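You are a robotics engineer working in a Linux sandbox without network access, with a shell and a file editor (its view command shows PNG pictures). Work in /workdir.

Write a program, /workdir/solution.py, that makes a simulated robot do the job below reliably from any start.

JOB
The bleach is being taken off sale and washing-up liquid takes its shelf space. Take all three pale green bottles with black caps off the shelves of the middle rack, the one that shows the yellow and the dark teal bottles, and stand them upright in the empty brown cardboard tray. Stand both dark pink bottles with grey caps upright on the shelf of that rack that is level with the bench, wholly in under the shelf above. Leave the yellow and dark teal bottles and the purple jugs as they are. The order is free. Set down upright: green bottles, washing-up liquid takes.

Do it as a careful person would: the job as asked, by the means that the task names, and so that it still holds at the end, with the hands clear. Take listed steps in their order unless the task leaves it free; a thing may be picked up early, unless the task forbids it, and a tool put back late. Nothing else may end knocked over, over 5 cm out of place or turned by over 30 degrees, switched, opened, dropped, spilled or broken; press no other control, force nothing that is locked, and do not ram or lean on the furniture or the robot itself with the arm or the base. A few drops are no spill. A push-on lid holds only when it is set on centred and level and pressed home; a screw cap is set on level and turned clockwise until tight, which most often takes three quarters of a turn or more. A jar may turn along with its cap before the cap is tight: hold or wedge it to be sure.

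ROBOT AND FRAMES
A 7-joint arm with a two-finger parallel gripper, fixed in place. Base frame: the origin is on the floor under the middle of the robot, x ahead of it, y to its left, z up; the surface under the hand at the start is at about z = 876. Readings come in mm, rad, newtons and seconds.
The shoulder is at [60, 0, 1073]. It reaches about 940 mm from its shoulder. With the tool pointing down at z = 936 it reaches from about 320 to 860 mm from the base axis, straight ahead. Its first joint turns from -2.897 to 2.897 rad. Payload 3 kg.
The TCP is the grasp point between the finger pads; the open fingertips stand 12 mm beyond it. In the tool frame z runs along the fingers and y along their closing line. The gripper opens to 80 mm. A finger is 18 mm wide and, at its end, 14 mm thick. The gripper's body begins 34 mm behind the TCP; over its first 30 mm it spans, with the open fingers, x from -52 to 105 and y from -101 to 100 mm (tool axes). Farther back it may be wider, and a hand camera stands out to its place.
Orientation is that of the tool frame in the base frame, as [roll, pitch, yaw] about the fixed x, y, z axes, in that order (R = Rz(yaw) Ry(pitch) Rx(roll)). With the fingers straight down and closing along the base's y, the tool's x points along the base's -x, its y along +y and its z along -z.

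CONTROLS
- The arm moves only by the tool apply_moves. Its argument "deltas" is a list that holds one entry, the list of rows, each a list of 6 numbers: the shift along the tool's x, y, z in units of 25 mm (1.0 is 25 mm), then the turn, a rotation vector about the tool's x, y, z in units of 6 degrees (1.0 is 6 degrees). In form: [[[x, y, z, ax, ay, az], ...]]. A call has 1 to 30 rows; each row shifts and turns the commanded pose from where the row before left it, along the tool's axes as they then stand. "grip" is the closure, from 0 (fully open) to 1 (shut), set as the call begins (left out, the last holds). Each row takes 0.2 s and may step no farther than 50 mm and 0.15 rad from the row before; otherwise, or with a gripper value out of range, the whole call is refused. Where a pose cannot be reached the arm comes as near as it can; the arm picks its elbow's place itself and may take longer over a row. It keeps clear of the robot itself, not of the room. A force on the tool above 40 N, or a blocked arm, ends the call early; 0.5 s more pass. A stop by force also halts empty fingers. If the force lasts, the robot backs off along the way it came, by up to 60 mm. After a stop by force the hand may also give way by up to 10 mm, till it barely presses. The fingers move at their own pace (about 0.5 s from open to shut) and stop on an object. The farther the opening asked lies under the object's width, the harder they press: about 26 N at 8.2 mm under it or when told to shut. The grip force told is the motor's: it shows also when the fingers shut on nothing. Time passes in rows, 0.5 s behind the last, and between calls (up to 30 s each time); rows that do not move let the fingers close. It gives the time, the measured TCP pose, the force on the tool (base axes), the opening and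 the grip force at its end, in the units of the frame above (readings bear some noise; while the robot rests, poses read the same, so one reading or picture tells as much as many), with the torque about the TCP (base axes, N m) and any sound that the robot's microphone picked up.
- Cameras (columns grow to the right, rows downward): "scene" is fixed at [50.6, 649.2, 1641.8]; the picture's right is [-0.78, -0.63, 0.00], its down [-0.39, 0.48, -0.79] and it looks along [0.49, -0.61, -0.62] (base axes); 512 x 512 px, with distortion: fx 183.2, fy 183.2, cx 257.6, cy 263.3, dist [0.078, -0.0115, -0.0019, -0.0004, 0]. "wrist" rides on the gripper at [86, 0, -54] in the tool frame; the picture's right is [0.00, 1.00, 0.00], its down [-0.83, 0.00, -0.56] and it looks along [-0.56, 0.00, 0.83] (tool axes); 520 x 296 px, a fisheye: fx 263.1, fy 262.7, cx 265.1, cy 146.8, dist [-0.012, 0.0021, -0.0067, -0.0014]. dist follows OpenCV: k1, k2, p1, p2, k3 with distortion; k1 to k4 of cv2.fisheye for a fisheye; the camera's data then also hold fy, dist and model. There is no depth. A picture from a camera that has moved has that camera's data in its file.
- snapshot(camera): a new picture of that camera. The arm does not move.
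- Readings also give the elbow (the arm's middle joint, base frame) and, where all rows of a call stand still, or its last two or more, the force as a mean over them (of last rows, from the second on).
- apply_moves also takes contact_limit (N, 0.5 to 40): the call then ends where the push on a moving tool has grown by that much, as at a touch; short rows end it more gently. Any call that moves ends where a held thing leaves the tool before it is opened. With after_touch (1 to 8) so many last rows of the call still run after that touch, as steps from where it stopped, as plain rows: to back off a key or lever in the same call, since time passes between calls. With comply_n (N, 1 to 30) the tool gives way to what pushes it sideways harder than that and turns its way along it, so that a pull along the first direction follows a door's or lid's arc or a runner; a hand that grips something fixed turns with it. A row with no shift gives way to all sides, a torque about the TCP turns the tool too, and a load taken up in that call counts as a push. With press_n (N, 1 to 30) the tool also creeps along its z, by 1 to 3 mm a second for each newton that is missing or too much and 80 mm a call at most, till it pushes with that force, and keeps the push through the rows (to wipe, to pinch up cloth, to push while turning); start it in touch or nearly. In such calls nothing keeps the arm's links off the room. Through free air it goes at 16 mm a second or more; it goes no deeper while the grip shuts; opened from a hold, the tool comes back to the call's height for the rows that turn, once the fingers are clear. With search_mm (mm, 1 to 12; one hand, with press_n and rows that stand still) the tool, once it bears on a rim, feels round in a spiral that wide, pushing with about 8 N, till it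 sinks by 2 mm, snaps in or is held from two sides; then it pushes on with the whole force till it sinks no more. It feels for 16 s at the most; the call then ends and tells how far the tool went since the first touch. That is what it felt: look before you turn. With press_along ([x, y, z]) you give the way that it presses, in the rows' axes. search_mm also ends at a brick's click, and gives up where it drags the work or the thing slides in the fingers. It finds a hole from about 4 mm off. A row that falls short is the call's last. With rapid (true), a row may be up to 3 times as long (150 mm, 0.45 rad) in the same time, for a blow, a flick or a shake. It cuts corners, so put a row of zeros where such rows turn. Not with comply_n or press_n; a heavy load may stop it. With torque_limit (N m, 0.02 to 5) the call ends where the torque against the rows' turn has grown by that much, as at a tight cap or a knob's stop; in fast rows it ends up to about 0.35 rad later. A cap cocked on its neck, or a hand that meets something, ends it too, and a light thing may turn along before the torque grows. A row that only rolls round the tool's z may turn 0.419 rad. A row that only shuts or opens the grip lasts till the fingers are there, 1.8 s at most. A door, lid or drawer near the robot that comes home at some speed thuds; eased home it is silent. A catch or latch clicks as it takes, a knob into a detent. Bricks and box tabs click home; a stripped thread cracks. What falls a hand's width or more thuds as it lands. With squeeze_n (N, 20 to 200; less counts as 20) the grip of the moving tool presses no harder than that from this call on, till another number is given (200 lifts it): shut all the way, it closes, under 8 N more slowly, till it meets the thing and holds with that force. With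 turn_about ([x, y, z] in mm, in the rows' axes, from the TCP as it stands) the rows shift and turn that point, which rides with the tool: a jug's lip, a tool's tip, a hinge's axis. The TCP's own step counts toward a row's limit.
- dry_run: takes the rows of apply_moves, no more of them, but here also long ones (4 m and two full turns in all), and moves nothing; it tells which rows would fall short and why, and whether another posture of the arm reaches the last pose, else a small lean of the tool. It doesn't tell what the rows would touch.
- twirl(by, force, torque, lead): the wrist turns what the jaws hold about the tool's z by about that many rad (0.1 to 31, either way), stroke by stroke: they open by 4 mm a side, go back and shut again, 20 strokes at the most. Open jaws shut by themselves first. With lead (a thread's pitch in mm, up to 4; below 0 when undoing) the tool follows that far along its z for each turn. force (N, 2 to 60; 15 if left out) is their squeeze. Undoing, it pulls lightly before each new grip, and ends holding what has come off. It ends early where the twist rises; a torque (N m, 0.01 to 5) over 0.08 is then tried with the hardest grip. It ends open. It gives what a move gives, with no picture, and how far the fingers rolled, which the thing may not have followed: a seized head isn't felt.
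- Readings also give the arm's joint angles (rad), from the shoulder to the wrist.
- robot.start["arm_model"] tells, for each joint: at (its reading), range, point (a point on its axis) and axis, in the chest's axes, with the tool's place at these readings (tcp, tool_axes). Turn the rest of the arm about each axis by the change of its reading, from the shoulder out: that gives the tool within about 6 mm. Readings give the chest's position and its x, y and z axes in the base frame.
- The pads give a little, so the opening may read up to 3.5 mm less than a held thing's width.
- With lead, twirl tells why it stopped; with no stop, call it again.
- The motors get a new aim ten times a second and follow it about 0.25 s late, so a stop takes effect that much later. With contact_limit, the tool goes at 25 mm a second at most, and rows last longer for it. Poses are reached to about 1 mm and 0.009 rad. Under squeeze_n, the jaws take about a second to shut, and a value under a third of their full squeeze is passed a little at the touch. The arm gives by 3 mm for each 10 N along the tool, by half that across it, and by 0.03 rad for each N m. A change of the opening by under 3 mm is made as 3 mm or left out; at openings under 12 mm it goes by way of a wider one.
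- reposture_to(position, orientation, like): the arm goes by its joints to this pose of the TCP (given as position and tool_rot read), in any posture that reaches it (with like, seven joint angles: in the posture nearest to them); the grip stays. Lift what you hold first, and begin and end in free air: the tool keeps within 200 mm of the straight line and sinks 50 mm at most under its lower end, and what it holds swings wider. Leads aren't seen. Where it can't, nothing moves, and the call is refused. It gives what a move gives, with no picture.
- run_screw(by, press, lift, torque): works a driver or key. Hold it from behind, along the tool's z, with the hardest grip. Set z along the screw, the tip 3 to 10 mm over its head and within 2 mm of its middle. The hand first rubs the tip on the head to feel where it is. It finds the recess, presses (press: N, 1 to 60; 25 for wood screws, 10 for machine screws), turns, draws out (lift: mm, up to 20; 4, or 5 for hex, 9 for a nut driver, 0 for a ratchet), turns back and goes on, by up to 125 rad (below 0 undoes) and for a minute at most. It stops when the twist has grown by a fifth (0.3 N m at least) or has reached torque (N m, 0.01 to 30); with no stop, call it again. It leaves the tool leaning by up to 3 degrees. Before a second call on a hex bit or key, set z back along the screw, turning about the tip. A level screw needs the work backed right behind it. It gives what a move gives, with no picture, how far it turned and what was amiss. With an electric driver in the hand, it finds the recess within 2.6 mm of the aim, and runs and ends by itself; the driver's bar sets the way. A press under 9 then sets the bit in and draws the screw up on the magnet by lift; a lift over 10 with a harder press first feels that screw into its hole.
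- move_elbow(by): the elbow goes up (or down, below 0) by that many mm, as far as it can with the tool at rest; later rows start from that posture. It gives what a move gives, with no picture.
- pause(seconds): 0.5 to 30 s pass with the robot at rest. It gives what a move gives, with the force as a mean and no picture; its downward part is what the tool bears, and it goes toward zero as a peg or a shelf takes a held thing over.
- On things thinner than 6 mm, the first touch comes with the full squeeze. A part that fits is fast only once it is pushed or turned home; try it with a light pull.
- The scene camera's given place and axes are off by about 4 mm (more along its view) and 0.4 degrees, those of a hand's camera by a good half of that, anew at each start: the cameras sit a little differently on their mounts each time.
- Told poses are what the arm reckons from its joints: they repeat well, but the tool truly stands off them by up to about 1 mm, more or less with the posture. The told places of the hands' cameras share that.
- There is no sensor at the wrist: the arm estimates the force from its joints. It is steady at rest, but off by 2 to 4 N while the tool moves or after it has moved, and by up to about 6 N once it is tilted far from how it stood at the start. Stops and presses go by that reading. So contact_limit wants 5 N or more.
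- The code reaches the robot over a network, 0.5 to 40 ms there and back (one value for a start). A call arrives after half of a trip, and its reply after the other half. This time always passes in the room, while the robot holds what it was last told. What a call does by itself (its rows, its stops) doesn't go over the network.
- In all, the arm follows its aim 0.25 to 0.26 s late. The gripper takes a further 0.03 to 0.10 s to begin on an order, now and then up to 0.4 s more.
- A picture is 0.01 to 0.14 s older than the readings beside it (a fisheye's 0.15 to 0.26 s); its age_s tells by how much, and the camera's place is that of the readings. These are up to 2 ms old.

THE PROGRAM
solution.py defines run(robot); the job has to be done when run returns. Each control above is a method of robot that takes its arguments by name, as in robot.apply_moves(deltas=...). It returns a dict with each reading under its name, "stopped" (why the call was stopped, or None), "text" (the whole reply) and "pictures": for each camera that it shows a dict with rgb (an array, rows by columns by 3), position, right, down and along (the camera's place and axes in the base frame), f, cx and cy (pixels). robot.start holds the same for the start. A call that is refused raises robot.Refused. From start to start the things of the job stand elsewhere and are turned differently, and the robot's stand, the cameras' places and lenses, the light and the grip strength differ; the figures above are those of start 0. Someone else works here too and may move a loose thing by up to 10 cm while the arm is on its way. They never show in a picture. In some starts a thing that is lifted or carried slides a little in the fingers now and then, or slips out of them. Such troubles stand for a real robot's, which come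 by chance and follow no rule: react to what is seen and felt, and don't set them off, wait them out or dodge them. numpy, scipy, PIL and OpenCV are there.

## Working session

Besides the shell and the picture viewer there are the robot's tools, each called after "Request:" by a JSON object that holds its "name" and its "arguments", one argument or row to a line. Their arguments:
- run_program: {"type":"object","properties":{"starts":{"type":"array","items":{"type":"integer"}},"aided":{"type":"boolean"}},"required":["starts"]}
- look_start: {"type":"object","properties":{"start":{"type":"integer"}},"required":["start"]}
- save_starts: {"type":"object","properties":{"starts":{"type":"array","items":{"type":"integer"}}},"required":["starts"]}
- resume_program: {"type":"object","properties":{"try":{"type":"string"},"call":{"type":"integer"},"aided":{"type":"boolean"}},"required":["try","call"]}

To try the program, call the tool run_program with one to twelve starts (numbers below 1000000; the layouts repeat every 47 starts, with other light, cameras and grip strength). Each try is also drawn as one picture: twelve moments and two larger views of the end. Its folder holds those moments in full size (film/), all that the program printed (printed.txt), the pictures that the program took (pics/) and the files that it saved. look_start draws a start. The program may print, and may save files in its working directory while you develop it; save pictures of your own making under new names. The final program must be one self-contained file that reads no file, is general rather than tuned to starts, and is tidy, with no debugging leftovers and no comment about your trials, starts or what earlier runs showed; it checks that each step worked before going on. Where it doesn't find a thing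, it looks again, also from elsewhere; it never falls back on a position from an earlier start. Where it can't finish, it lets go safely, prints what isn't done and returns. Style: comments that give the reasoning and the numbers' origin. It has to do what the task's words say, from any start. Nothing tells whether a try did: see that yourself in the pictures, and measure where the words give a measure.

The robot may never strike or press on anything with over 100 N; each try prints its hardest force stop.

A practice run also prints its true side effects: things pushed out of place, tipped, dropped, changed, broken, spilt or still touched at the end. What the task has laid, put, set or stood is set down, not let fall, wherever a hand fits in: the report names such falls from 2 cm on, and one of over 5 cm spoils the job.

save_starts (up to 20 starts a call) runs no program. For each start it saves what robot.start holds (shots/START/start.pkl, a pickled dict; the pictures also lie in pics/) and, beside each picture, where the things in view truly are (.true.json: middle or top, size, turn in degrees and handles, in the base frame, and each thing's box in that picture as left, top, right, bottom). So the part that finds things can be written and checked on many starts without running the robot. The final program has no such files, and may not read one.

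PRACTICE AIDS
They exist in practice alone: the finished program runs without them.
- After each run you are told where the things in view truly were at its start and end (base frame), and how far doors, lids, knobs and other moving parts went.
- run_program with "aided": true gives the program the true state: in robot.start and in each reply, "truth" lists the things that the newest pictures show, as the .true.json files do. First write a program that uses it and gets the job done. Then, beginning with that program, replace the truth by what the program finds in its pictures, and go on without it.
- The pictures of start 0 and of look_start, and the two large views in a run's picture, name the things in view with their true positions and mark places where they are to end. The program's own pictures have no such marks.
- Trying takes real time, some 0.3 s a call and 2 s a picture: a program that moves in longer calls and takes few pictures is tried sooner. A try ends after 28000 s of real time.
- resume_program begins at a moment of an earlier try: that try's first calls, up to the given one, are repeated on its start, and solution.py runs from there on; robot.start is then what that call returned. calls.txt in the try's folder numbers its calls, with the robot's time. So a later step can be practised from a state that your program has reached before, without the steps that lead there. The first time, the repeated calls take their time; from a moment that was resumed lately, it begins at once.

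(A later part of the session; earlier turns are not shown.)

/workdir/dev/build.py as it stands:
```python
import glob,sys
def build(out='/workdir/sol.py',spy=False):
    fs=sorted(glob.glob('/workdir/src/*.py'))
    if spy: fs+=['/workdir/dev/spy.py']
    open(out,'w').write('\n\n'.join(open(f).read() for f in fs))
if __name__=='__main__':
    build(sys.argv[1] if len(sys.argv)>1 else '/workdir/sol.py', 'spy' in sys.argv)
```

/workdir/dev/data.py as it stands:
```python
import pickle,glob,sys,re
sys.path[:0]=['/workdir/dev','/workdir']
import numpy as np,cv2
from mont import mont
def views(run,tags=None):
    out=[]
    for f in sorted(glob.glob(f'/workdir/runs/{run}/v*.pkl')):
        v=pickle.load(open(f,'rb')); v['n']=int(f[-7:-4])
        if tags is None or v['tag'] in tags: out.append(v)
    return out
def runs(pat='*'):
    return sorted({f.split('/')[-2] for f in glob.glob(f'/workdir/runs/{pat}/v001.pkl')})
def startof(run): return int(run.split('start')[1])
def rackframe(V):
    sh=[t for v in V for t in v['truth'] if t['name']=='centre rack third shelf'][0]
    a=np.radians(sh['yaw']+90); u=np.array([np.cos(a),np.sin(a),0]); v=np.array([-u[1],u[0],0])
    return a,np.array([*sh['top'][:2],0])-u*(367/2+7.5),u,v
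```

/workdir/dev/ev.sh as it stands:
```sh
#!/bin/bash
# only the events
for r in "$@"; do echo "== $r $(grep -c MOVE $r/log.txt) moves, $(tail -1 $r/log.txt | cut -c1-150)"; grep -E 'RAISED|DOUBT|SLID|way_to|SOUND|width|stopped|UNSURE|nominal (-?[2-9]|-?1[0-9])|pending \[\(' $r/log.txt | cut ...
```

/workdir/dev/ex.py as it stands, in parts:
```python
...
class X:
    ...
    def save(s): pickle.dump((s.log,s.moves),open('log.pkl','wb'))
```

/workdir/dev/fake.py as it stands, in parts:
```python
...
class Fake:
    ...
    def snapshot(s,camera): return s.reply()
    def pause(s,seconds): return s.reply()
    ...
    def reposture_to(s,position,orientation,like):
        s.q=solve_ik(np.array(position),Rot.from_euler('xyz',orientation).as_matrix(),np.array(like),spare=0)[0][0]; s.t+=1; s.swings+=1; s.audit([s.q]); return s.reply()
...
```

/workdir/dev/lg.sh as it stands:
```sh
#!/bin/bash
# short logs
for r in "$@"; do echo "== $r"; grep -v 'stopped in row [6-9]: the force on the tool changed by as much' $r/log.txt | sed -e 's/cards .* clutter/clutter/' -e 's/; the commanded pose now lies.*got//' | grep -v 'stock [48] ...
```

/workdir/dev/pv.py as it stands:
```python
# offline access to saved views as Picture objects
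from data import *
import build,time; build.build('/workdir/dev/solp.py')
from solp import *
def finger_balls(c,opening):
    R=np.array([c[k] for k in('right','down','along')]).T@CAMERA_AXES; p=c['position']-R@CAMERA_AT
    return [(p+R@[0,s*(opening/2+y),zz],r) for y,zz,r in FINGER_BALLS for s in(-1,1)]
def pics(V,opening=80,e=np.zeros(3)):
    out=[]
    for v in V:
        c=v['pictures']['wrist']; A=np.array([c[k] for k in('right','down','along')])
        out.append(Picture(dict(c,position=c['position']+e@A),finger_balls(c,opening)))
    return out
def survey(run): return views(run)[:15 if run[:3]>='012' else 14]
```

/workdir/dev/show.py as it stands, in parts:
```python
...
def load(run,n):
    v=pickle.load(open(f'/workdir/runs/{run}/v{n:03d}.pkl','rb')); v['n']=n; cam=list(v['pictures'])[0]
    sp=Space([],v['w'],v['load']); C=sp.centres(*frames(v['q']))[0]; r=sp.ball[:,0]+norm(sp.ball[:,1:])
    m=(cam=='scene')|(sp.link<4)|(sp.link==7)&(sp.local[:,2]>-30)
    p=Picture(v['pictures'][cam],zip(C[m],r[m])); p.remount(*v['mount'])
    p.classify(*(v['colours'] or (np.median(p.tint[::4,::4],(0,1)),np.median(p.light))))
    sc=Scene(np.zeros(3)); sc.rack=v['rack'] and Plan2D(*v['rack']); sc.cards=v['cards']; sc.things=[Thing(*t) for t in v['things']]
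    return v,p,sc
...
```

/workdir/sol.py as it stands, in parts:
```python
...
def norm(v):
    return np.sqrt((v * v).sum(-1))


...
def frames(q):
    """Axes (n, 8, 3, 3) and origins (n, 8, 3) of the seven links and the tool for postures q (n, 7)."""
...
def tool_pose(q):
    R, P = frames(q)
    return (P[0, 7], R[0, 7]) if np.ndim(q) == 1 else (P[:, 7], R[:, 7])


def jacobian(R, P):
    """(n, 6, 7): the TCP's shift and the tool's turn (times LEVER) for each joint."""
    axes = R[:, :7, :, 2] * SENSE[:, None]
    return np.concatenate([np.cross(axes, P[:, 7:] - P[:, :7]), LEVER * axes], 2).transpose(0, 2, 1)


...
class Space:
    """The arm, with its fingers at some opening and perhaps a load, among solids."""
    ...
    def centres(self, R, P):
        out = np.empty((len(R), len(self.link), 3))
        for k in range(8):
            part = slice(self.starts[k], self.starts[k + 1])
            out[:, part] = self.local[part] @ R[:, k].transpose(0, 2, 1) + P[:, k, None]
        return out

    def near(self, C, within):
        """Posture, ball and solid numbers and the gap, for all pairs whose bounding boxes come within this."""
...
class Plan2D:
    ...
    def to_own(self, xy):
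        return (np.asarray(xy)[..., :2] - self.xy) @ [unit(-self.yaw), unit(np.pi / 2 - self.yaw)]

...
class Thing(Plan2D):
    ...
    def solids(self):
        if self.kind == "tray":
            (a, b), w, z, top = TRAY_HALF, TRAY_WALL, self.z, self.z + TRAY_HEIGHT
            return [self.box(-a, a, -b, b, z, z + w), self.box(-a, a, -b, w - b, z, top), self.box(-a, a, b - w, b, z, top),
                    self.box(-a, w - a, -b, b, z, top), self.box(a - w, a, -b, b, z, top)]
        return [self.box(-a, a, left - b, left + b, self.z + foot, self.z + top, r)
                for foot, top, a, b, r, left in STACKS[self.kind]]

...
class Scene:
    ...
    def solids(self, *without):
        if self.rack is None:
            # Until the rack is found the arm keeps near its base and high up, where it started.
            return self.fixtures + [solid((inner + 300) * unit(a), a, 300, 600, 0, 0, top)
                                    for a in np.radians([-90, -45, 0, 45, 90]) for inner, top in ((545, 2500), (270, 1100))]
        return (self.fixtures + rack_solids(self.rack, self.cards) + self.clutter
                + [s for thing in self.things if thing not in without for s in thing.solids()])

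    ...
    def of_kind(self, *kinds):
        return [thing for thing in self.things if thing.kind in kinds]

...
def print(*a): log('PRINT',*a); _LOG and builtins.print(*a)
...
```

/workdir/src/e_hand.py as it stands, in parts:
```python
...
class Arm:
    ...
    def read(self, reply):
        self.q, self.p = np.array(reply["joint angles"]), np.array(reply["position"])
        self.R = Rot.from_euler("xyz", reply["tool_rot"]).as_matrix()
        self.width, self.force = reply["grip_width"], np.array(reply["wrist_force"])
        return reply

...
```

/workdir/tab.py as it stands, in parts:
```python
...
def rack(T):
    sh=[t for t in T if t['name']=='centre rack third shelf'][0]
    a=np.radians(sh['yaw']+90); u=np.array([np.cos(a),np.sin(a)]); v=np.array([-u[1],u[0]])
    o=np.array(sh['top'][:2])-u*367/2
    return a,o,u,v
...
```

```bash
cd /workdir && bash dev/ev.sh runs/017_start{49,55,58,59,62,63}; bash dev/lg.sh runs/017_start61
```

```text
== runs/017_start49 5 moves,  532.3 PRINT Done: all five bottles are seen in their places.
 280.1    SLID [ 2. -2.  1.] tilt 1 at [ -66. -452.] 1286.3
 300.3    put green [-319.  -30.] tcp above nominal 2.4 
 394.0 stopped stopped in row 9: the arm was blocked (hand on something outside); the commanded pose is now the measured one F [ 0.1  2.9 -0.1] z 1092.4
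 395.2    put pink [85. 53.] tcp above nominal 9.0 
== runs/017_start55 6 moves,  610.8 PRINT Done: all five bottles are seen in their places.
 146.8    SLID [-0. -3. -0.] tilt 1 at [ 284. -409.] 1087.1
 273.9 stopped stopped in row 9: the held thing left the tool; the commanded pose is now the measured one F [-0.3  3.9 -1.1] z 1469.8
 273.9    width 0.0 F [-0.3  3.9 -1.1] at [ 14. -87.] 1469.8
 273.9    SLID [ 5.  2. 38.] tilt 0 at [ 14. -87.] 1469.8
 273.9 RAISED follow Slipped a bottle slipped out of the fingers at [ 14. -87.] 1469.8 F [-0.3  3.9 -1.1]
 275.2 DOUBT scene 51  tcp [ 14. -87.] 1469.8 about [ 14. -87.] now [('green', [49.0, -80.0], 'err 19.5')]
== runs/017_start58 5 moves,  464.1 PRINT Done: all five bottles are seen in their places.
 216.7    SLID [-0. -3. -1.] tilt 1 at [ -98. -171.] 1149.7
== runs/017_start59 6 moves,  733.5 PRINT Done: all five bottles are seen in their places.
 265.2    width 31.5 F [-2.6  0.4  0. ] at [ 228. -255.] 1086.0
 268.2    width 28.9 F [-0.5 -1.2 -6.7] at [ 256. -141.] 1091.1
 268.2    SLID [-2. -1. 10.] tilt 5 at [ 256. -141.] 1091.1
 283.6    SLID [ 0.  3. -1.] tilt 4 at [62. -0.] 1126.3
 298.9    SLID [ 0.  0. -3.] tilt 3 at [-140.  194.] 1526.0
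 312.5 RAISED follow Stopped the arm was stopped (stopped in row 12: the force on the tool changed by as much as was asked; the commanded pose now lies on the row's line, as far along as the tool got)
 313.6 way_to 6 [-60. 280.] cpu 1.3
 329.3    SLID [ 1. -2. -3.] tilt 1 at [-61. 281.] 1086.8
 331.4    put green [-60. 281.] tcp above nominal 12.9 UNSURE
 463.4    put green [-233.  -89.] tcp above nominal 11.1 
 517.5 RAISED follow Strayed the arm cannot keep to its path at [-142.   23.] 1463.9 F [ 0.4 -0.5 -4.4]
 517.5 way_to 1 [-73.  20.] cpu 0.5
== runs/017_start62 6 moves,  570.9 PRINT Done: all five bottles are seen in their places.
 195.3    SLID [-1.  2. -3.] tilt 2 at [-203. -304.] 1156.4
 314.2 RAISED follow Strayed the arm cannot keep to its path at [ -54. -257.] 1492.5 F [-0.4 -0.6  0.4]
== runs/017_start63 5 moves,  524.1 PRINT Done: all five bottles are seen in their places.
 196.7    SLID [-0.  1.  2.] tilt 0 at [-116.   27.] 1087.3
 366.1 stopped stopped in row 9: the arm was blocked (hand on something outside); the commanded pose is now the measured one F [ 1.  -1.9  1.6] z 1084.0
== runs/017_start61
  91.2 stock 15 pics up to 15 cpu 16.9 robot [-666.  -14.] yaw 45.0 goods 13 clutter [(-82.0, -220.0, 50)]  
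  91.2      tray [-182.  124.] err 2.1; pink [-115. -464.] err 4.6; pink [-256.  380.] err 3.6; green [  80. -335.] err 3.3; green [127. -46.] err 3.0; green [59. -5.]U err 3.0;
 110.8 MOVE green [  80. -335.] 876.0 -> [-155.  162.] up [-0.96, -0.0, -0.28] len 68 62 cpu 2.8
 154.2    put green [-154.  163.] tcp above nominal 0.2 
 155.3 MOVE green [127. -46.] 876.0 -> [-233.  219.] up [-1.0, -0.0, -0.07] len 174 62 cpu 4.6
 228.7    put green [-234.  219.] tcp above nominal -0.5 
 229.9 MOVE green [59. -5.] 1250.0 -> [-131.   30.] up [-0.87, -0.0, -0.48] len 166 49 cpu 2.2
 285.5    put green [-130.   30.] tcp above nominal 0.4 
 286.6 MOVE pink [-115. -464.] 876.0 -> [85. 50.] up [-0.87, -0.0, -0.48] len 80 77 cpu 3.5
 308.4 DOUBT wrist 61  tcp [ -87. -421.] 1123.7 about [-115. -464.] now [('pink', [-96.0, -469.0], 'err 15.7')]
 313.9 RAISED reach Trouble something seems to have been moved at [-131.   31.] 1080.5 F [-1.9 -0.5 -2.6]
 313.9 PRINT Looking again: something seems to have been moved.
 393.1 stock 11 pics up to 72 cpu 10.8 robot [-667.  -15.] yaw 45.0 goods 13 clutter [(-82.0, -225.0, 50)]  
 393.1      tray [-183.  123.] err 2.0; pink [-117. -463.] err 5.6; pink [-257.  381.] err 4.7; green [-134.   36.] err 0.6; green [-236.  224.] err 4.3; green [-158.  173.] err 3.6;
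 406.4 MOVE pink [-117. -463.] 876.0 -> [85. -0.] up [-0.93, 0.0, -0.37] len 71 76 cpu 4.1
 439.5 stopped stopped in row 1: the force on the tool passed its limit at 59 N (the readings are from after the stop); the commanded pose is now the measured one F [  0.9 -29.8  -5.5] z 1148.1
 439.5 RAISED follow Stopped the arm was stopped (stopped in row 1: the force on the tool passed its limit at 59 N (the readings are from after the stop); the commanded pose is now the measured one) at [-120. -405.] 1148
 440.6 stopped stopped in row 1: the force on the tool passed its limit at 62 N (the readings are from after the stop); the commanded pose is now the measured one F [  5.8 -13.   -1.4] z 1150.1
 440.6 RAISED carry Stopped the arm was stopped (stopped in row 1: the force on the tool passed its limit at 62 N (the readings are from after the stop); the commanded pose is now the measured one) at [-111. -398.] 1150.
 441.3 stopped stopped in row 1: the force on the tool passed its limit at 54 N (the readings are from after the stop); the commanded pose is now the measured one F [18.3 42.4 18.8] z 1158.3
 442.5 stopped stopped in row 1: the force on the tool passed its limit at 54 N (the readings are from after the stop); the commanded pose is now the measured one F [0.7 0.1 3.1] z 1148.1
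 442.5    put pink [ -91. -383.] tcp above nominal 65.1 UNSURE
 442.5 PRINT Looking again: the arm was stopped (stopped in row 1: the force on the tool passed its limit at 62 N (the readings are from after the stop); the commanded pose is now the measured one).
 518.3 stock 11 pics up to 94 cpu 13.2 robot [-667.  -14.] yaw 45.0 goods 13 clutter [(-82.0, -545.0, 60), (-82.0, -220.0, 50)] MISSING ['pink']
 518.3      pink [-257.  380.] err 3.8; green [-134.   37.] err 0.9; green [-236.  223.] err 3.0; green [-158.  171.] err 1.5; tray [-184.  121.] err 4.1;
 559.8 stock 15 pics up to 98 cpu 6.2 robot [-666.  -16.] yaw 44.9 goods 0 clutter [(-82.0, -545.0, 60), (-82.0, -225.0, 50)] MISSING ['pink']
 613.8 stock 22 pics up to 105 cpu 21.5 robot [-666.  -16.] yaw 44.8 goods 13 clutter [(-82.0, -545.0, 60), (-82.0, -225.0, 50)] MISSING ['pink']
 613.8      pink [-257.  379.] err 3.1; green [-134.   36.] err 0.6; green [-235.  222.] err 2.4; green [-157.  170.] err 1.2; tray [-185.  122.] err 3.9;
 657.5 stock 26 pics up to 109 cpu 10.5 robot [-666.  -16.] yaw 44.8 goods 0 clutter [(-82.0, -545.0, 60), (-82.0, -225.0, 50)] MISSING ['pink']
 713.9 stock 33 pics up to 116 cpu 34.6 robot [-666.  -16.] yaw 44.9 goods 14 clutter [(-82.0, -545.0, 60), (-82.0, -225.0, 40)] MISSING ['pink']
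 713.9      pink [-256.  379.] err 3.4; green [-133.   35.] err 0.3; green [-234.  222.] err 2.6; green [-156.  171.] err 1.9; tray [-184.  121.] err 4.2;
 746.5 MOVE pink [-256.  379.] 876.0 -> [  85. -350.] up [-0.87, -0.0, -0.48] len 80 117 cpu 12.0
 805.5    put pink [  85. -350.] tcp above nominal 0.2 
 806.7 no move; pending [] cpu 0.0
 882.3 stock 11 pics up to 141 cpu 11.1 robot [-667.  -15.] yaw 44.9 goods 13 clutter [(-87.0, -545.0, 60), (-82.0, -225.0, 50)] MISSING ['pink']
 882.3      pink [  75. -349.] err 5.7; green [-134.   36.] err 0.4; green [-236.  222.] err 2.8; green [-157.  171.] err 1.3; tray [-183.  122.] err 2.6;
 919.5 stock 15 pics up to 145 cpu 6.3 robot [-666.  -16.] yaw 44.9 goods 0 clutter [(-82.0, -545.0, 60), (-82.0, -220.0, 50)] MISSING ['pink']
 973.9 stock 22 pics up to 152 cpu 18.9 robot [-666.  -15.] yaw 44.9 goods 13 clutter [(-82.0, -545.0, 60), (-82.0, -220.0, 50)] MISSING ['pink']
 973.9      pink [  77. -348.] err 5.0; green [-134.   36.] err 0.3; green [-235.  222.] err 1.9; green [-157.  171.] err 1.2; tray [-184.  121.] err 4.1;
1015.1 stock 26 pics up to 156 cpu 9.5 robot [-666.  -15.] yaw 44.9 goods 0 clutter [(-82.0, -540.0, 60), (-82.0, -220.0, 50)] MISSING ['pink']
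1070.3 stock 33 pics up to 163 cpu 27.7 robot [-665.  -15.] yaw 44.9 goods 14 clutter [(-82.0, -545.0, 60), (-82.0, -220.0, 50)] MISSING ['pink']
1070.3      pink [  77. -350.] err 5.3; green [-133.   36.] err 0.3; green [-234.  222.] err 2.4; green [-156.  171.] err 1.8; tray [-183.  121.] err 3.4;
1099.5 no move; pending [] cpu 0.0
1099.5 PRINT Not done: a pink bottle was not found.
```

View /workdir/runs/017_start61/film.png

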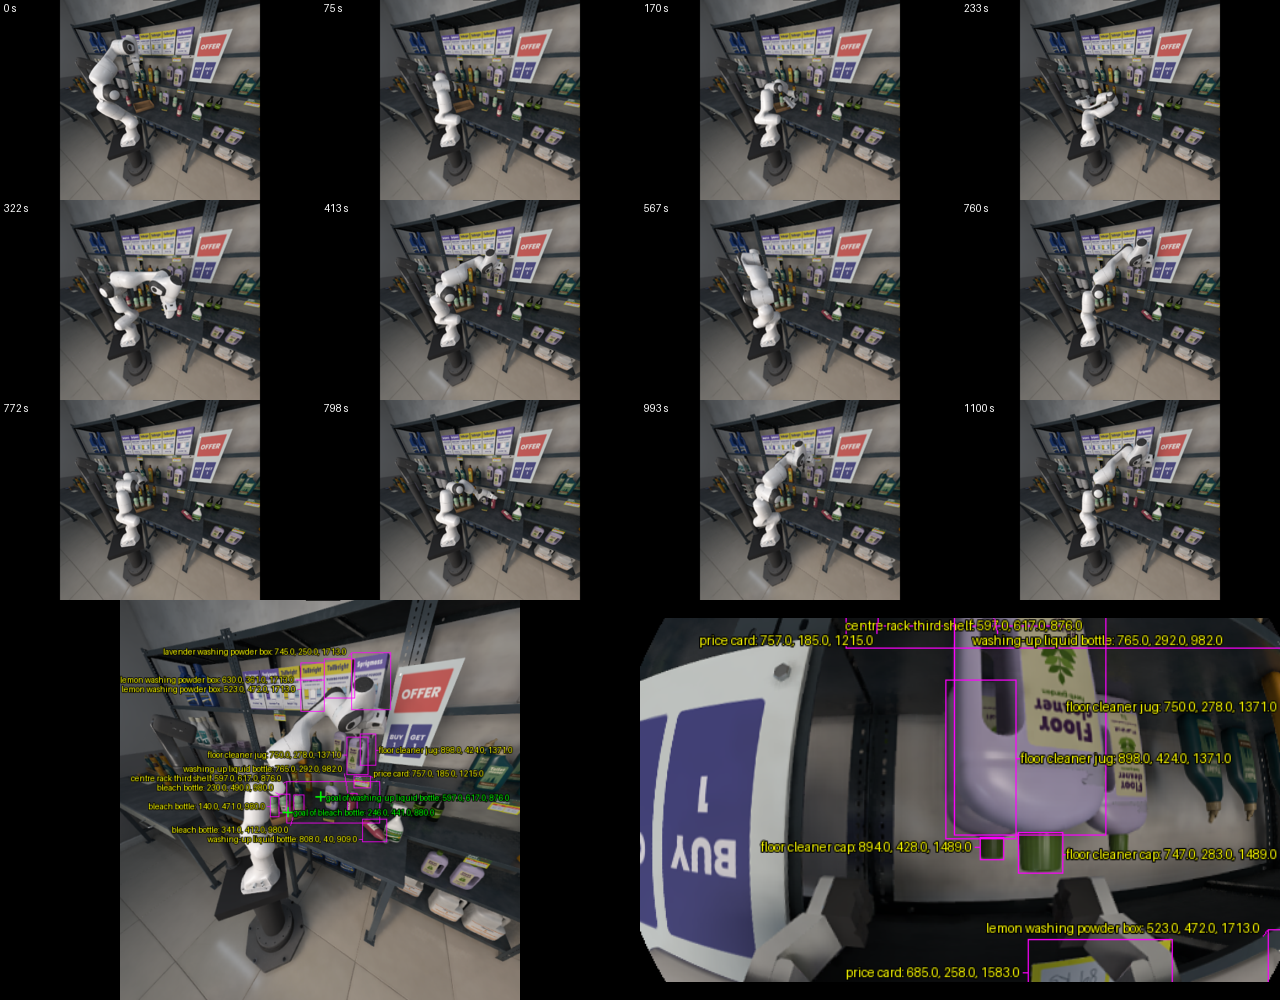

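```bash
cd /workdir && ls runs/017_start61 | grep -v '^v[0-9]' ; grep -nE ' (42[5-9]|43[0-9]|44[0-4])\.[0-9]' runs/017_start61/calls.txt | cut -c1-260 | head -40; cat dev/show.py | head -40
```

```text
calls.txt
film
film.png
log.txt
pics
printed.txt
solution.py
277:277 425.2 s apply_moves
278:278 426.2 s pause
279:279 426.2 s snapshot
280:280 428.0 s apply_moves
281:281 429.1 s pause
282:282 429.1 s snapshot
283:283 430.3 s apply_moves
284:284 431.4 s apply_moves
285:285 432.7 s apply_moves
286:286 432.7 s snapshot
287:287 435.4 s apply_moves
288:288 436.3 s reposture_to
289:289 437.6 s reposture_to
290:290 438.8 s reposture_to
291:291 439.5 s apply_moves
292:292 440.6 s apply_moves
293:293 441.3 s apply_moves
294:294 442.5 s apply_moves
295:295 443.7 s apply_moves
# python3 dev/show.py run:n,n,...  -> pictures with the believed outlines and the class map
from pv import *
def load(run,n):
    v=pickle.load(open(f'/workdir/runs/{run}/v{n:03d}.pkl','rb')); v['n']=n; cam=list(v['pictures'])[0]
    sp=Space([],v['w'],v['load']); C=sp.centres(*frames(v['q']))[0]; r=sp.ball[:,0]+norm(sp.ball[:,1:])
    m=(cam=='scene')|(sp.link<4)|(sp.link==7)&(sp.local[:,2]>-30)
    p=Picture(v['pictures'][cam],zip(C[m],r[m])); p.remount(*v['mount'])
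    p.classify(*(v['colours'] or (np.median(p.tint[::4,::4],(0,1)),np.median(p.light))))
    sc=Scene(np.zeros(3)); sc.rack=v['rack'] and Plan2D(*v['rack']); sc.cards=v['cards']; sc.things=[Thing(*t) for t in v['things']]
    return v,p,sc
def draw(v,p,sc,kinds=('green','pink','tray')):
    im=(255*(p.lens['rgb']/255)**.6).astype(np.uint8); H,W=im.shape[:2]
    sh=np.uint8(np.dstack([p.shares['pink']+.6*p.shares['tray'],p.shares['green']+.4*p.shares['tray'],.3*(1-p.full_size(p.open))]).clip(0,1)*200)
    for th in sc.of_kind(*kinds):
        m,a_,w=skin(th.kind,1.0); x,y=p.pixels(np.c_[th.to_base(m[:,:2]),m[:,2]+th.z][None]); M=np.zeros((H,W),np.uint8); x=(x[0]+.5).astype(int); y=(y[0]+.5).astype(int); ok=(x>=0)&(x<W)&(y>=0)&(y<H); M[y[ok],x[ok]]=1
        M=cv2.morphologyEx(M,cv2.MORPH_CLOSE,np.ones((7,7))); b=M>cv2.erode(M,np.ones((3,3))); im[b]=sh[b]=[255,255,0]
    if H<300: return [im[::-1,::-1,::-1].copy(),sh[::-1,::-1,::-1].copy()]
    return [np.pad(x[130:426,:,::-1],((0,0),(4,4),(0,0))) for x in(im,sh)]
if __name__=='__main__':
    ims=[]
    for a in sys.argv[1:]:
        run,idx=a.split(':')
        for n in map(int,idx.split(',')): ims+=draw(*load(run,n))
    mont(ims,'/workdir/pics/t.png',4,.78,1)
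```

```bash
cd /workdir && cat > solution.py <<'E'
import pickle
def run(robot):
    s=robot.start
    print({k:v for k,v in s.items() if k in ('joint angles','position','tool_rot','wrist_force','elbow','stopped','text')})
    a=robot.snapshot(camera='scene'); b=robot.snapshot(camera='wrist')
E
python3 - <<'E'
import pickle,glob,numpy as np
np.set_printoptions(suppress=True,precision=2)
for f in sorted(glob.glob('/workdir/runs/017_start61/v0[78]*.pkl')):
    v=pickle.load(open(f,'rb')); print(f[-8:],v['tag'],v['t'],list(v['pictures']),v['q'])
E
```

```text
v070.pkl look 382.3 ['wrist'] [ 1.33  0.13  0.34  1.04 -0.68  1.41  0.81]
v071.pkl look 387.8 ['wrist'] [ 1.11 -0.44 -0.11  1.72 -0.21  1.04  0.21]
v072.pkl look 393.1 ['wrist'] [ 1.2  -0.3  -0.81  1.45  0.2   1.16 -0.55]
v073.pkl look 393.1 ['scene'] [ 1.2  -0.3  -0.81  1.45  0.2   1.16 -0.55]
v074.pkl check 411.6 ['scene'] [ 1.2  -0.3  -0.81  1.45  0.2   1.16 -0.55]
v075.pkl check 413.1 ['scene'] [ 1.2  -0.21 -0.88  1.54  0.31  1.   -0.56]
v076.pkl check 416.7 ['wrist'] [ 1.14  0.01 -0.98  1.78  0.66  0.6  -0.62]
v077.pkl check 416.7 ['scene'] [ 1.14  0.01 -0.98  1.78  0.66  0.6  -0.62]
v078.pkl check 419.8 ['wrist'] [ 1.19  0.14 -1.08  1.93  0.77  0.3  -0.54]
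v079.pkl check 419.8 ['scene'] [ 1.19  0.14 -1.08  1.93  0.77  0.3  -0.54]
v080.pkl check 422.7 ['wrist'] [ 1.24  0.27 -1.11  2.06  0.82  0.03 -0.37]
v081.pkl check 426.2 ['wrist'] [ 1.4   0.66 -1.19  2.15  1.04 -0.31 -0.15]
v082.pkl check 429.1 ['wrist'] [ 1.38  0.69 -1.13  2.18  1.04 -0.35 -0.13]
v083.pkl tray 432.7 ['scene'] [ 1.42  0.72 -1.19  2.18  1.08 -0.3  -0.14]
v084.pkl look 457.4 ['wrist'] [-0.62 -0.62 -0.4   1.8  -0.17  2.11  0.3 ]
v085.pkl look 462.3 ['wrist'] [-0.29 -0.54 -0.09  1.8  -0.03  2.09  0.07]
v086.pkl look 467.5 ['wrist'] [ 0.05 -0.57  0.23  1.81  0.09  2.09 -0.17]
v087.pkl look 476.4 ['wrist'] [ 1.   -0.56  0.18  1.8   0.08  2.09 -0.13]
v088.pkl look 485.9 ['wrist'] [ 0.76 -0.15 -0.62  2.11  0.49  0.73 -1.03]
v089.pkl look 490.9 ['wrist'] [ 0.76 -0.48 -0.12  2.51  0.13  0.49 -0.29]
```

Request:
{"name": "resume_program", "arguments": {
  "try": "017_start61",
  "call": 290
}}

```text
start 61: the program ran to its end; ended at 439 s after 2 calls; force stops 0; side effects: washing up liquid/cap is still touched; washing up liquid/cap does not stay where it was left; washing up liquid does not stay where it was left; picture: runs/018_start61/film.png
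truly, at the start (base frame, mm): bleach bottle middle [754.0, 303.0, 976.0], turned 28.0 degrees; tray top [246.0, 441.0, 880.0], turned -170.0 degrees; bleach bottle middle [583.0, 540.0, 976.0], turned 47.0 degrees; bleach bottle middle [507.0, 521.0, 1350.0], turned -22.0 degrees; washing-up liquid bottle middle [711.0, 74.0, 982.0], turned -2.0 degrees; centre rack third shelf top [597.0, 617.0, 876.0], turned -45.0 degrees; washing-up liquid bottle middle [15.0, 569.0, 982.0], turned 30.0 degrees; bleach cap middle [507.0, 521.0, 1446.0], turned -22.0 degrees; bathroom cleaner cap middle [435.0, 599.0, 1475.0], turned -43.0 degrees; price card middle [308.0, 635.0, 1583.0], turned -45.0 degrees; bathroom cleaner bottle middle [435.0, 599.0, 1363.0], turned -43.0 degrees; lemon washing powder box middle [523.0, 472.0, 1713.0], turned -45.0 degrees
truly, at the end (base frame, mm): bleach bottle middle [230.0, 490.0, 980.0], turned 129.0 degrees; tray top [246.0, 441.0, 880.0], turned -170.0 degrees; bleach bottle middle [140.0, 471.0, 980.0], turned 91.0 degrees; bleach bottle middle [341.0, 412.0, 980.0], turned 48.0 degrees; washing-up liquid bottle middle [665.0, 110.0, 1049.0], turned 3.0 degrees; washing-up liquid bottle middle [15.0, 569.0, 982.0], turned 30.0 degrees; washing-up liquid cap middle [665.0, 106.0, 1151.0], turned 3.0 degrees; price card middle [757.0, 185.0, 1215.0], turned -45.0 degrees; floor cleaner jug middle [750.0, 278.0, 1371.0], turned -53.0 degrees; sponge middle [562.0, 265.0, 892.0]; spray bottle middle [887.0, -60.0, 1011.0], turned -45.0 degrees; floor cleaner jug middle [635.0, 420.0, 997.0], turned -53.0 degrees; floor cleaner cap middle [747.0, 283.0, 1489.0], turned -53.0 degrees; floor cleaner jug middle [898.0, 424.0, 1371.0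], turned -49.0 degrees; bleach cap middle [341.0, 412.0, 1076.0], turned 48.0 degrees
truly, parts that move: spray bottle trigger turns from 0 (shut) to 20 (open) degrees: -0 at the start, -0 to -0 on the way, -0 at the end
{'stopped': None, 'text': 'clock: 438.8\nposition: [661.2, 115.5, 1151.5]\ntool_rot: [-3.058, 1.199, 2.932]\nwrist_force: [-12.9, -14.8, -2.8]\nmoment: [-0.46, -0.49, 0.83]\ngrip_width: 30.8\ngrip_force: 30.4\njoint angles: [1.744, 0.677, -1.431, 2.192, 1.464, -0.218, -0.613]\nelbow: [104.9, 218.0, 1312.2]\nchest position: [-0.7, 4.4, 1073.1]\nchest axes: [[1.0, -0.0001, 0.0008], [0.0001, 1.0, -0.0045], [-0.0008, 0.0045, 1.0]]', 'position': [661.2, 115.5, 1151.5], 'tool_rot': [-3.058, 1.199, 2.932], 'wrist_force': [-12.9, -14.8, -2.8], 'joint angles': [1.744, 0.677, -1.431, 2.192, 1.464, -0.218, -0.613], 'elbow': [104.9, 218.0, 1312.2]}
```

```bash
cd /workdir && ls runs/018_start61/pics; cat dev/pv.py | head -20; python3 - <<'E'
import cv2,glob
fs=sorted(glob.glob('/workdir/runs/018_start61/pics/*.png'))
print(fs)
s=[f for f in fs if 'scene' in f][-1]; w=[f for f in fs if 'wrist' in f][-1]
a=cv2.imread(s)[150:330,170:370]; a=cv2.resize(a,None,fx=4,fy=4,interpolation=cv2.INTER_CUBIC)
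cv2.imwrite('/workdir/pics/t.png',a)
E
```

```text
331_scene.json
331_scene.png
332_wrist.json
332_wrist.png
# offline access to saved views as Picture objects
from data import *
import build,time; build.build('/workdir/dev/solp.py')
from solp import *
def finger_balls(c,opening):
    R=np.array([c[k] for k in('right','down','along')]).T@CAMERA_AXES; p=c['position']-R@CAMERA_AT
    return [(p+R@[0,s*(opening/2+y),zz],r) for y,zz,r in FINGER_BALLS for s in(-1,1)]
def pics(V,opening=80,e=np.zeros(3)):
    out=[]
    for v in V:
        c=v['pictures']['wrist']; A=np.array([c[k] for k in('right','down','along')])
        out.append(Picture(dict(c,position=c['position']+e@A),finger_balls(c,opening)))
    return out
def survey(run): return views(run)[:15 if run[:3]>='012' else 14]
['/workdir/runs/018_start61/pics/331_scene.png', '/workdir/runs/018_start61/pics/332_wrist.png']
```

View /workdir/pics/t.png

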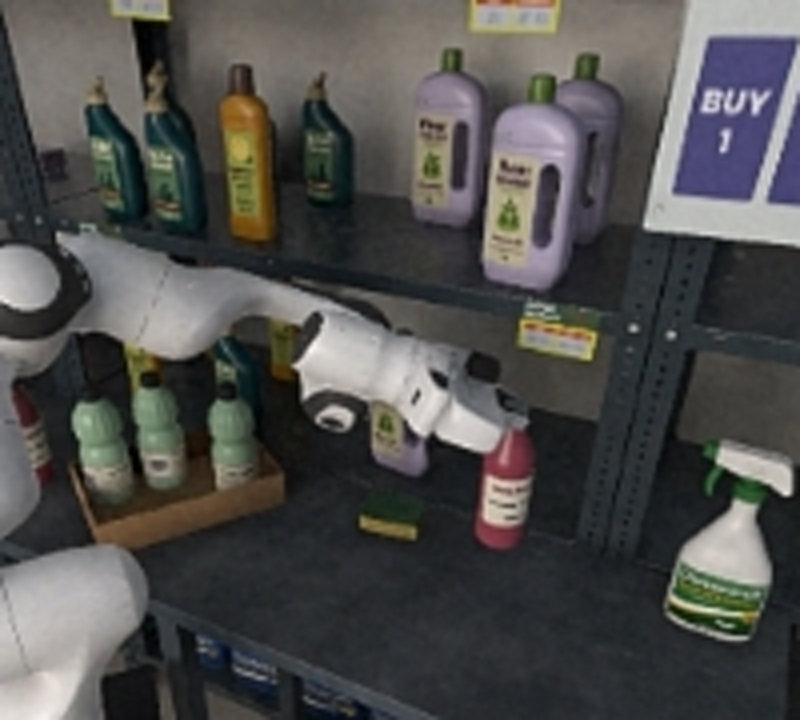

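```bash
cd /workdir/dev && export OMP_NUM_THREADS=1 && cat > t20.py <<'E'
from show import *
np.set_printoptions(suppress=True,precision=2,linewidth=200)
v,p,sc=load('017_start61',83)
held=min(sc.of_kind('pink'),key=lambda t:norm(t.xy-tool_pose(v['q'])[0][:2]))
sp=Space(sc.solids(held),31,v['load'])
def rep(q):
    C=sp.centres(*frames(q)); n,b,k,d=sp.near(C,40)
    print('tcp',tool_pose(q)[0],'own',sc.rack.to_own(tool_pose(q)[0]),'elbow',frames(q)[1][0,3])
    for i in np.argsort(d)[:4]: print('  ',sp.link[b[i]],sp.local[b[i]],sc.rack.to_own(C[0,b[i]]),C[0,b[i],2].round(),'solid',sc.rack.to_own(sp.solids[k[i]][:2]).round(),sp.solids[k[i]][4:].round(),d[i].round(1))
    own=norm(C[:, sp.pair_a] - C[:, sp.pair_b]) - sp.pair_size; print('  self',own.min())
rep(v['q']); rep(np.array([1.744, 0.677, -1.431, 2.192, 1.464, -0.218, -0.613]))
E
python3 t20.py
```

```text
tcp [ 706.     71.76 1092.54] own [-116.68 -462.72] elbow [ 170.15  216.81 1291.  ]
   7 [124.87  -0.38  49.99] [-116.5  -462.66] 958.0 solid [-19. 300.] [ 401. 1300.    0.  846.   30.] 9.5
   7 [  0.  73. -84.] [ -79.18 -362.8 ] 1124.0 solid [  -2. -418.] [   4.   55.    0. 1212.   38.] 60.0
   7 [  0.  78. -56.] [ -64.57 -384.89] 1114.0 solid [  -2. -418.] [   4.   55.    0. 1212.   38.] 61.5
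   7 [  0.  52. -56.] [ -88.6  -394.83] 1114.0 solid [  -2. -418.] [   4.   55.    0. 1212.   38.] 79.7
  self 131.96140506419297
tcp [ 661.96  110.57 1151.43] own [-120.41 -404.14] elbow [ 104.81  217.9  1312.11]
   4 [ 0. 82.  0.] [-112.27 -170.03] 1201.0 solid [191.  -0.] [ 191.  533.    0. 1235.   15.] 58.9
   7 [ -8.  89. -46.] [ -60.77 -326.26] 1173.0 solid [191.  -0.] [ 191.  533.    0. 1235.   15.] 63.6
   7 [  0.  78. -56.] [ -76.36 -320.82] 1170.0 solid [191.  -0.] [ 191.  533.    0. 1235.   15.] 67.4
   7 [  0.  73. -84.] [ -92.97 -300.19] 1180.0 solid [191.  -0.] [ 191.  533.    0. 1235.   15.] 71.1
  self 129.77017177425753
```

Request:
{"name": "resume_program", "arguments": {
  "try": "017_start61",
  "call": 287
}}

```text
start 61: the program ran to its end; ended at 436 s after 2 calls; force stops 0; side effects: washing up liquid/cap is still touched; picture: runs/019_start61/film.png
truly, at the start (base frame, mm): bleach bottle middle [754.0, 303.0, 976.0], turned 28.0 degrees; tray top [246.0, 441.0, 880.0], turned -170.0 degrees; bleach bottle middle [583.0, 540.0, 976.0], turned 47.0 degrees; bleach bottle middle [507.0, 521.0, 1350.0], turned -22.0 degrees; washing-up liquid bottle middle [711.0, 74.0, 982.0], turned -2.0 degrees; centre rack third shelf top [597.0, 617.0, 876.0], turned -45.0 degrees; washing-up liquid bottle middle [15.0, 569.0, 982.0], turned 30.0 degrees; bleach cap middle [507.0, 521.0, 1446.0], turned -22.0 degrees; bathroom cleaner cap middle [435.0, 599.0, 1475.0], turned -43.0 degrees; price card middle [308.0, 635.0, 1583.0], turned -45.0 degrees; bathroom cleaner bottle middle [435.0, 599.0, 1363.0], turned -43.0 degrees; lemon washing powder box middle [523.0, 472.0, 1713.0], turned -45.0 degrees
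truly, at the end (base frame, mm): bleach bottle middle [230.0, 490.0, 980.0], turned 129.0 degrees; tray top [246.0, 441.0, 880.0], turned -170.0 degrees; bleach bottle middle [140.0, 471.0, 980.0], turned 91.0 degrees; bleach bottle middle [341.0, 412.0, 980.0], turned 48.0 degrees; washing-up liquid bottle middle [668.0, 122.0, 1054.0], turned 5.0 degrees; washing-up liquid bottle middle [15.0, 569.0, 982.0], turned 30.0 degrees; washing-up liquid cap middle [668.0, 120.0, 1156.0], turned 5.0 degrees; price card middle [757.0, 185.0, 1215.0], turned -45.0 degrees; spray bottle trigger middle [861.0, -34.0, 1101.0], turned to -0.0 degrees (shut 0.0, open 20.0); floor cleaner jug middle [750.0, 278.0, 1371.0], turned -53.0 degrees; sponge middle [562.0, 265.0, 892.0]; spray bottle middle [887.0, -60.0, 1011.0], turned -45.0 degrees; floor cleaner jug middle [635.0, 420.0, 997.0], turned -53.0 degrees; floor cleaner cap middle [747.0, 283.0, 1489.0], turned -53.0 degrees; floor cleaner jug middle [898.0, 424.0, 1371.0], turned -49.0 degrees; bleach cap middle [341.0, 412.0, 1076.0], turned 48.0 degrees
truly, parts that move: spray bottle trigger turns from 0 (shut) to 20 (open) degrees: -0 at the start, -0 to -0 on the way, -0 at the end
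{'stopped': None, 'text': "clock: 435.4\nposition: [664.8, 121.4, 1153.7]\ntool_rot: [-3.14, 1.185, 2.869]\nwrist_force: [0.1, -1.3, 2.5]\nmoment: [0.07, 0.15, -0.07]\ngrip_width: 30.8\ngrip_force: 30.4\njoint angles: [1.785, 0.688, -1.485, 2.269, 1.103, -0.188, -0.232]\nelbow: [95.9, 219.0, 1313.2]\njoints allow a turn about the tool's z of: [4.014, -6.283]\nchest position: [-0.1, -0.1, 1073.0]\nchest axes: [[1.0, 0.0, -0.0001], [0.0, 1.0, 0.0], [0.0001, 0.0, 1.0]]", 'position': [664.8, 121.4, 1153.7], 'tool_rot': [-3.14, 1.185, 2.869], 'wrist_force': [0.1, -1.3, 2.5], 'joint angles': [1.785, 0.688, -1.485, 2.269, 1.103, -0.188, -0.232], 'elbow': [95.9, 219.0, 1313.2]}
```

```bash
cd /workdir && cat > solution.py <<'E'
def run(robot):
    def show(s): print(s['text'].replace('\n',' | '))
    show(robot.start)
    for i in range(3): show(robot.pause(seconds=1.0))
    a=robot.snapshot(camera='scene'); b=robot.snapshot(camera='wrist')
E
```

```text
(no output)
```

Request:
{"name": "resume_program", "arguments": {
  "try": "017_start61",
  "call": 290
}}

```text
start 61: the program ran to its end; ended at 442 s after 5 calls; force stops 3, the hardest at 62 N; side effects: washing up liquid/cap is still touched; picture: runs/020_start61/film.png
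truly, at the start (base frame, mm): bleach bottle middle [754.0, 303.0, 976.0], turned 28.0 degrees; tray top [246.0, 441.0, 880.0], turned -170.0 degrees; bleach bottle middle [583.0, 540.0, 976.0], turned 47.0 degrees; bleach bottle middle [507.0, 521.0, 1350.0], turned -22.0 degrees; washing-up liquid bottle middle [711.0, 74.0, 982.0], turned -2.0 degrees; centre rack third shelf top [597.0, 617.0, 876.0], turned -45.0 degrees; washing-up liquid bottle middle [15.0, 569.0, 982.0], turned 30.0 degrees; bleach cap middle [507.0, 521.0, 1446.0], turned -22.0 degrees; bathroom cleaner cap middle [435.0, 599.0, 1475.0], turned -43.0 degrees; price card middle [308.0, 635.0, 1583.0], turned -45.0 degrees; bathroom cleaner bottle middle [435.0, 599.0, 1363.0], turned -43.0 degrees; lemon washing powder box middle [523.0, 472.0, 1713.0], turned -45.0 degrees
truly, at the end (base frame, mm): bleach bottle middle [230.0, 490.0, 980.0], turned 129.0 degrees; tray top [246.0, 441.0, 880.0], turned -170.0 degrees; bleach bottle middle [140.0, 471.0, 980.0], turned 91.0 degrees; bleach bottle middle [341.0, 412.0, 980.0], turned 48.0 degrees; washing-up liquid bottle middle [666.0, 129.0, 1052.0], turned 6.0 degrees; centre rack third shelf top [597.0, 617.0, 876.0], turned -45.0 degrees; washing-up liquid bottle middle [15.0, 569.0, 982.0], turned 30.0 degrees; washing-up liquid cap middle [666.0, 132.0, 1154.0], turned 6.0 degrees; price card middle [757.0, 185.0, 1215.0], turned -45.0 degrees; spray bottle trigger middle [861.0, -34.0, 1101.0], turned to -0.0 degrees (shut 0.0, open 20.0); floor cleaner jug middle [750.0, 278.0, 1371.0], turned -53.0 degrees; sponge middle [562.0, 265.0, 892.0]; floor cleaner jug middle [635.0, 420.0, 997.0], turned -53.0 degrees; spray bottle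 middle [887.0, -60.0, 1011.0], turned -45.0 degrees; floor cleaner cap middle [747.0, 283.0, 1489.0], turned -53.0 degrees; floor cleaner jug middle [898.0, 424.0, 1371.0], turned -49.0 degrees
truly, parts that move: spray bottle trigger turns from 0 (shut) to 20 (open) degrees: -0 at the start, -0 to -0 on the way, -0 at the end
clock: 438.8 | position: [661.2, 115.5, 1151.5] | tool_rot: [-3.058, 1.199, 2.932] | wrist_force: [-12.9, -14.8, -2.8] | moment: [-0.46, -0.49, 0.83] | grip_width: 30.8 | grip_force: 30.4 | joint angles: [1.744, 0.677, -1.431, 2.192, 1.464, -0.218, -0.613] | elbow: [104.9, 218.0, 1312.2] | chest position: [-0.7, 4.4, 1073.1] | chest axes: [[1.0, -0.0001, 0.0008], [0.0001, 1.0, -0.0045], [-0.0008, 0.0045, 1.0]]
clock: 439.5 | position: [663.0, 109.4, 1147.9] | tool_rot: [3.07, 1.171, 2.787] | wrist_force: [0.9, -29.8, -5.5] | mean force: [2.11, 5.9, 3.36] | moment: [0.88, -0.27, 1.95] | grip_width: 30.8 | grip_force: 30.2 | joint angles: [1.756, 0.749, -1.463, 2.187, 1.499, -0.129, -0.559] | elbow: [100.0, 233.0, 1298.2] | chest position: [-1.2, -6.9, 1073.1] | chest axes: [[1.0, 0.0, 0.0013], [0.0, 1.0, 0.007], [-0.0013, -0.007, 1.0]] | stops so far: 1, the hardest at 59 N | stopped: the force on the tool passed its limit at 59 N (the readings are from after the stop); the commanded pose is now the measured one
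clock: 440.6 | position: [664.4, 121.3, 1149.9] | tool_rot: [3.079, 1.173, 2.822] | wrist_force: [5.8, -13.0, -1.4] | mean force: [12.42, 42.41, 13.15] | moment: [0.63, 0.1, 0.76] | grip_width: 30.8 | grip_force: 30.8 | joint angles: [1.761, 0.723, -1.449, 2.173, 1.504, -0.143, -0.592] | elbow: [99.0, 228.2, 1303.0] | chest position: [-0.8, -6.5, 1073.0] | chest axes: [[1.0, 0.0001, 0.0007], [-0.0001, 1.0, 0.0064], [-0.0007, -0.0064, 1.0]] | stops so far: 2, the hardest at 62 N | stopped: the force on the tool passed its limit at 62 N (the readings are from after the stop); the commanded pose is now the measured one
clock: 441.1 | position: [662.0, 128.6, 1150.3] | tool_rot: [-3.018, 1.192, 2.997] | wrist_force: [-6.9, 4.7, -5.1] | mean force: [-18.03, -40.46, -4.93] | moment: [-0.8, -0.62, -0.51] | grip_width: 30.8 | grip_force: 30.3 | joint angles: [1.751, 0.667, -1.419, 2.173, 1.508, -0.22, -0.681] | elbow: [104.1, 216.9, 1312.7] | chest position: [0.4, 6.3, 1073.2] | chest axes: [[1.0, -0.0001, -0.0005], [0.0001, 1.0, -0.0063], [0.0005, 0.0063, 1.0]] | stops so far: 3, the hardest at 62 N | stopped: the force on the tool passed its limit at 52 N (the readings are from after the stop); the commanded pose is now the measured one
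```

```bash
cd /workdir/dev && export OMP_NUM_THREADS=1 && cat > t21.py <<'E'
from pv import *
import glob
np.set_printoptions(suppress=True,precision=2,linewidth=200)
def sv(q): return np.linalg.svd(jacobian(*frames(np.array(q))))[1][:,-2:]
for q in ([1.42,0.72,-1.19,2.18,1.08,-0.3,-0.14],[1.785, 0.688, -1.485, 2.269, 1.103, -0.188, -0.232],[1.744, 0.677, -1.431, 2.192, 1.464, -0.218, -0.613],[1.756, 0.72, -1.45, 2.18, 1.5, -0.17, -0.6]):
    J=jacobian(*frames(np.array(q))); U,S,V=np.linalg.svd(J[0]); print(S,'weak dir',U[:,-1],'null',V[-1])
Q=[];N=[]
for f in sorted(glob.glob('/workdir/runs/01[4-7]*/v*.pkl')):
    v=pickle.load(open(f,'rb')); Q.append(v['q']); N.append((f[14:],v['tag'],v['t']))
Q=np.array(Q); s=sv(Q)[:,1]; print(len(Q),np.percentile(s,[0,1,5,25,50,75]))
for i in np.argsort(s)[:25]: print(N[i],Q[i],s[i].round(1))
np.save('/tmp/Q.npy',Q)
E
python3 t21.py
```

```text
[955.46 680.31 323.68 198.5  133.64  31.27] weak dir [-0.04 -0.27 -0.2   0.15 -0.48  0.8 ] null [ 0.14  0.14 -0.23  0.17 -0.61  0.11  0.7 ]
[931.94 658.8  326.52 193.8  117.11  35.23] weak dir [ 0.02 -0.25 -0.22  0.12 -0.55  0.76] null [ 0.05 -0.02 -0.1   0.16 -0.71 -0.03  0.67]
[931.73 631.23 334.57 208.8  117.13   7.74] weak dir [-0.03 -0.23 -0.24  0.06 -0.67  0.66] null [ 0.07  0.03 -0.08  0.19 -0.67  0.03  0.7 ]
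[933.09 636.55 335.22 209.54 121.27   7.29] weak dir [-0.03 -0.23 -0.23  0.06 -0.67  0.67] null [-0.02 -0.35  0.14  0.13 -0.71 -0.3   0.5 ]
1524 [  1.18   9.78  31.22  71.56  91.14 109.36]
('017_start49/v025.pkl', 'check', 165.5) [ 1.06  1.32  0.85  0.43 -2.18  1.09  1.45] 1.2
('017_start62/v069.pkl', 'tray', 406.1) [-0.67 -0.11  0.95  2.14 -1.52 -0.2   1.52] 1.2
('014_start53/v027.pkl', 'check', 203.6) [ 0.27  1.38 -1.19  0.48 -0.18  1.31  1.11] 1.8
('017_start49/v026.pkl', 'check', 168.3) [ 1.04  1.35  0.88  0.42 -2.13  1.09  1.48] 2.0
('017_start49/v027.pkl', 'tray', 172.1) [ 1.03  1.33  0.9   0.46 -2.14  1.11  1.48] 2.9
('014_start53/v028.pkl', 'check', 206.8) [ 0.24  1.38 -1.16  0.5  -0.17  1.34  1.14] 3.1
('014_start57/v028.pkl', 'check', 200.1) [ 0.51  1.36 -0.9   0.42 -0.52  1.5   1.63] 3.3
('017_start63/v035.pkl', 'check', 222.8) [ 0.87  1.15 -1.24  1.68  1.64 -0.22 -0.4 ] 4.0
('017_start63/v036.pkl', 'check', 222.8) [ 0.87  1.15 -1.24  1.68  1.64 -0.22 -0.4 ] 4.0
('017_start49/v024.pkl', 'check', 162.2) [ 1.11  1.3   0.76  0.47 -2.16  1.03  1.33] 4.3
('017_start63/v066.pkl', 'tray', 352.5) [ 1.    0.66 -0.93  1.73  1.69 -0.24 -1.  ] 5.8
('017_start63/v034.pkl', 'check', 219.5) [ 0.91  1.04 -1.11  1.64  1.46 -0.28 -0.44] 6.0
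('017_start63/v033.pkl', 'check', 219.5) [ 0.91  1.04 -1.11  1.64  1.46 -0.28 -0.44] 6.0
('017_start49/v067.pkl', 'check', 400.8) [ 1.92  0.85 -0.64  1.32  1.69 -0.19 -1.09] 6.2
('017_start61/v129.pkl', 'tray', 794.9) [ 0.35  0.01 -0.06  2.15  0.59 -0.1  -0.55] 7.3
('014_start57/v029.pkl', 'check', 206.3) [ 0.56  1.33 -0.93  0.55 -0.51  1.44  1.65] 9.6
('017_start62/v070.pkl', 'tray', 410.8) [-0.47 -0.17  1.27  2.15 -1.38 -0.28  1.42] 10.3
('017_start62/v037.pkl', 'check', 246.9) [ 0.64  1.29  0.85  0.53 -2.1   1.49  1.63] 10.8
('016_start56/v034.pkl', 'check', 165.6) [ 0.6   0.1  -0.43  2.29  0.26 -0.07 -0.02] 11.4
('014_start51/v060.pkl', 'look', 418.8) [ 0.56  0.44 -0.46  0.58 -0.46  1.62  0.8 ] 11.5
('014_start56/v043.pkl', 'check', 301.2) [-0.29  0.12  0.42  2.33  0.06 -0.21 -0.48] 13.0
('017_start63/v044.pkl', 'check', 271.6) [ 0.29  0.36 -0.17  1.83  1.48 -0.08 -0.47] 13.3
('017_start63/v037.pkl', 'check', 228.0) [ 0.74  1.17 -1.23  1.6   1.82 -0.21 -0.61] 13.5
('014_start51/v013.pkl', 'look', 91.2) [ 0.14  0.43  0.46  0.59 -1.    1.72  0.91] 13.6
('014_start57/v027.pkl', 'check', 197.2) [ 0.61  1.28 -0.91  0.59 -0.55  1.42  1.61] 13.7
```

```bash
cd /workdir && export OMP_NUM_THREADS=1 && cat > /tmp/probe.py <<'E'
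def run(robot):
    np.set_printoptions(suppress=True,precision=2,linewidth=200)
    arm=Arm(robot); q0=arm.q.copy(); p0,R0=tool_pose(q0)
    def sig(q): return np.linalg.svd(jacobian(*frames(q)))[1][0,-1]
    def go(q):
        p,R=tool_pose(q)
        return arm.read(robot.reposture_to(position=p.tolist(),orientation=Rot.from_matrix(R).as_euler('xyz').tolist(),like=q.tolist()))
    def watch(tag):
        c=[];F=[];st=0
        for i in range(7):
            r=arm.read(robot.pause(seconds=0.5+0.07*i)); c.append(r['chest position'][:2]); F.append(arm.force); st+=bool(r['stopped'])
            if st: break
        print(tag,arm.q[3:],'sigma %.1f'%sig(arm.q),'chest',norm(np.array(c)),'F',norm(np.array(F)).round(),'STOP' if st else '')
        return st or norm(np.array(c))[-2:].max()>1
    for q5,q6 in [(1.25,-.2),(1.35,-.2),(1.42,-.2),(1.5,-.2),(1.57,-.2),(1.57,-.1),(1.57,0),(1.57,.1),(1.57,-.3),(1.57,-.4),(1.7,-.2),(1.8,-.2),(1.9,-.2)]:
        q=np.array([1.756,.66,-1.45,2.18,q5,q6,.87-q5])
        try: r=go(q)
        except robot.Refused as e: print('refused',e); continue
        if watch(f'{q5} {q6} {bool(r["stopped"])}'):
            for i in range(4):
                r=go(q0)
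                if not r['stopped']: break
            watch(f'   back {i}')
E
cat src/a_arm.py src/b_world.py src/c_plan.py src/e_hand.py /tmp/probe.py > solution.py
```

```text
(no output)
```

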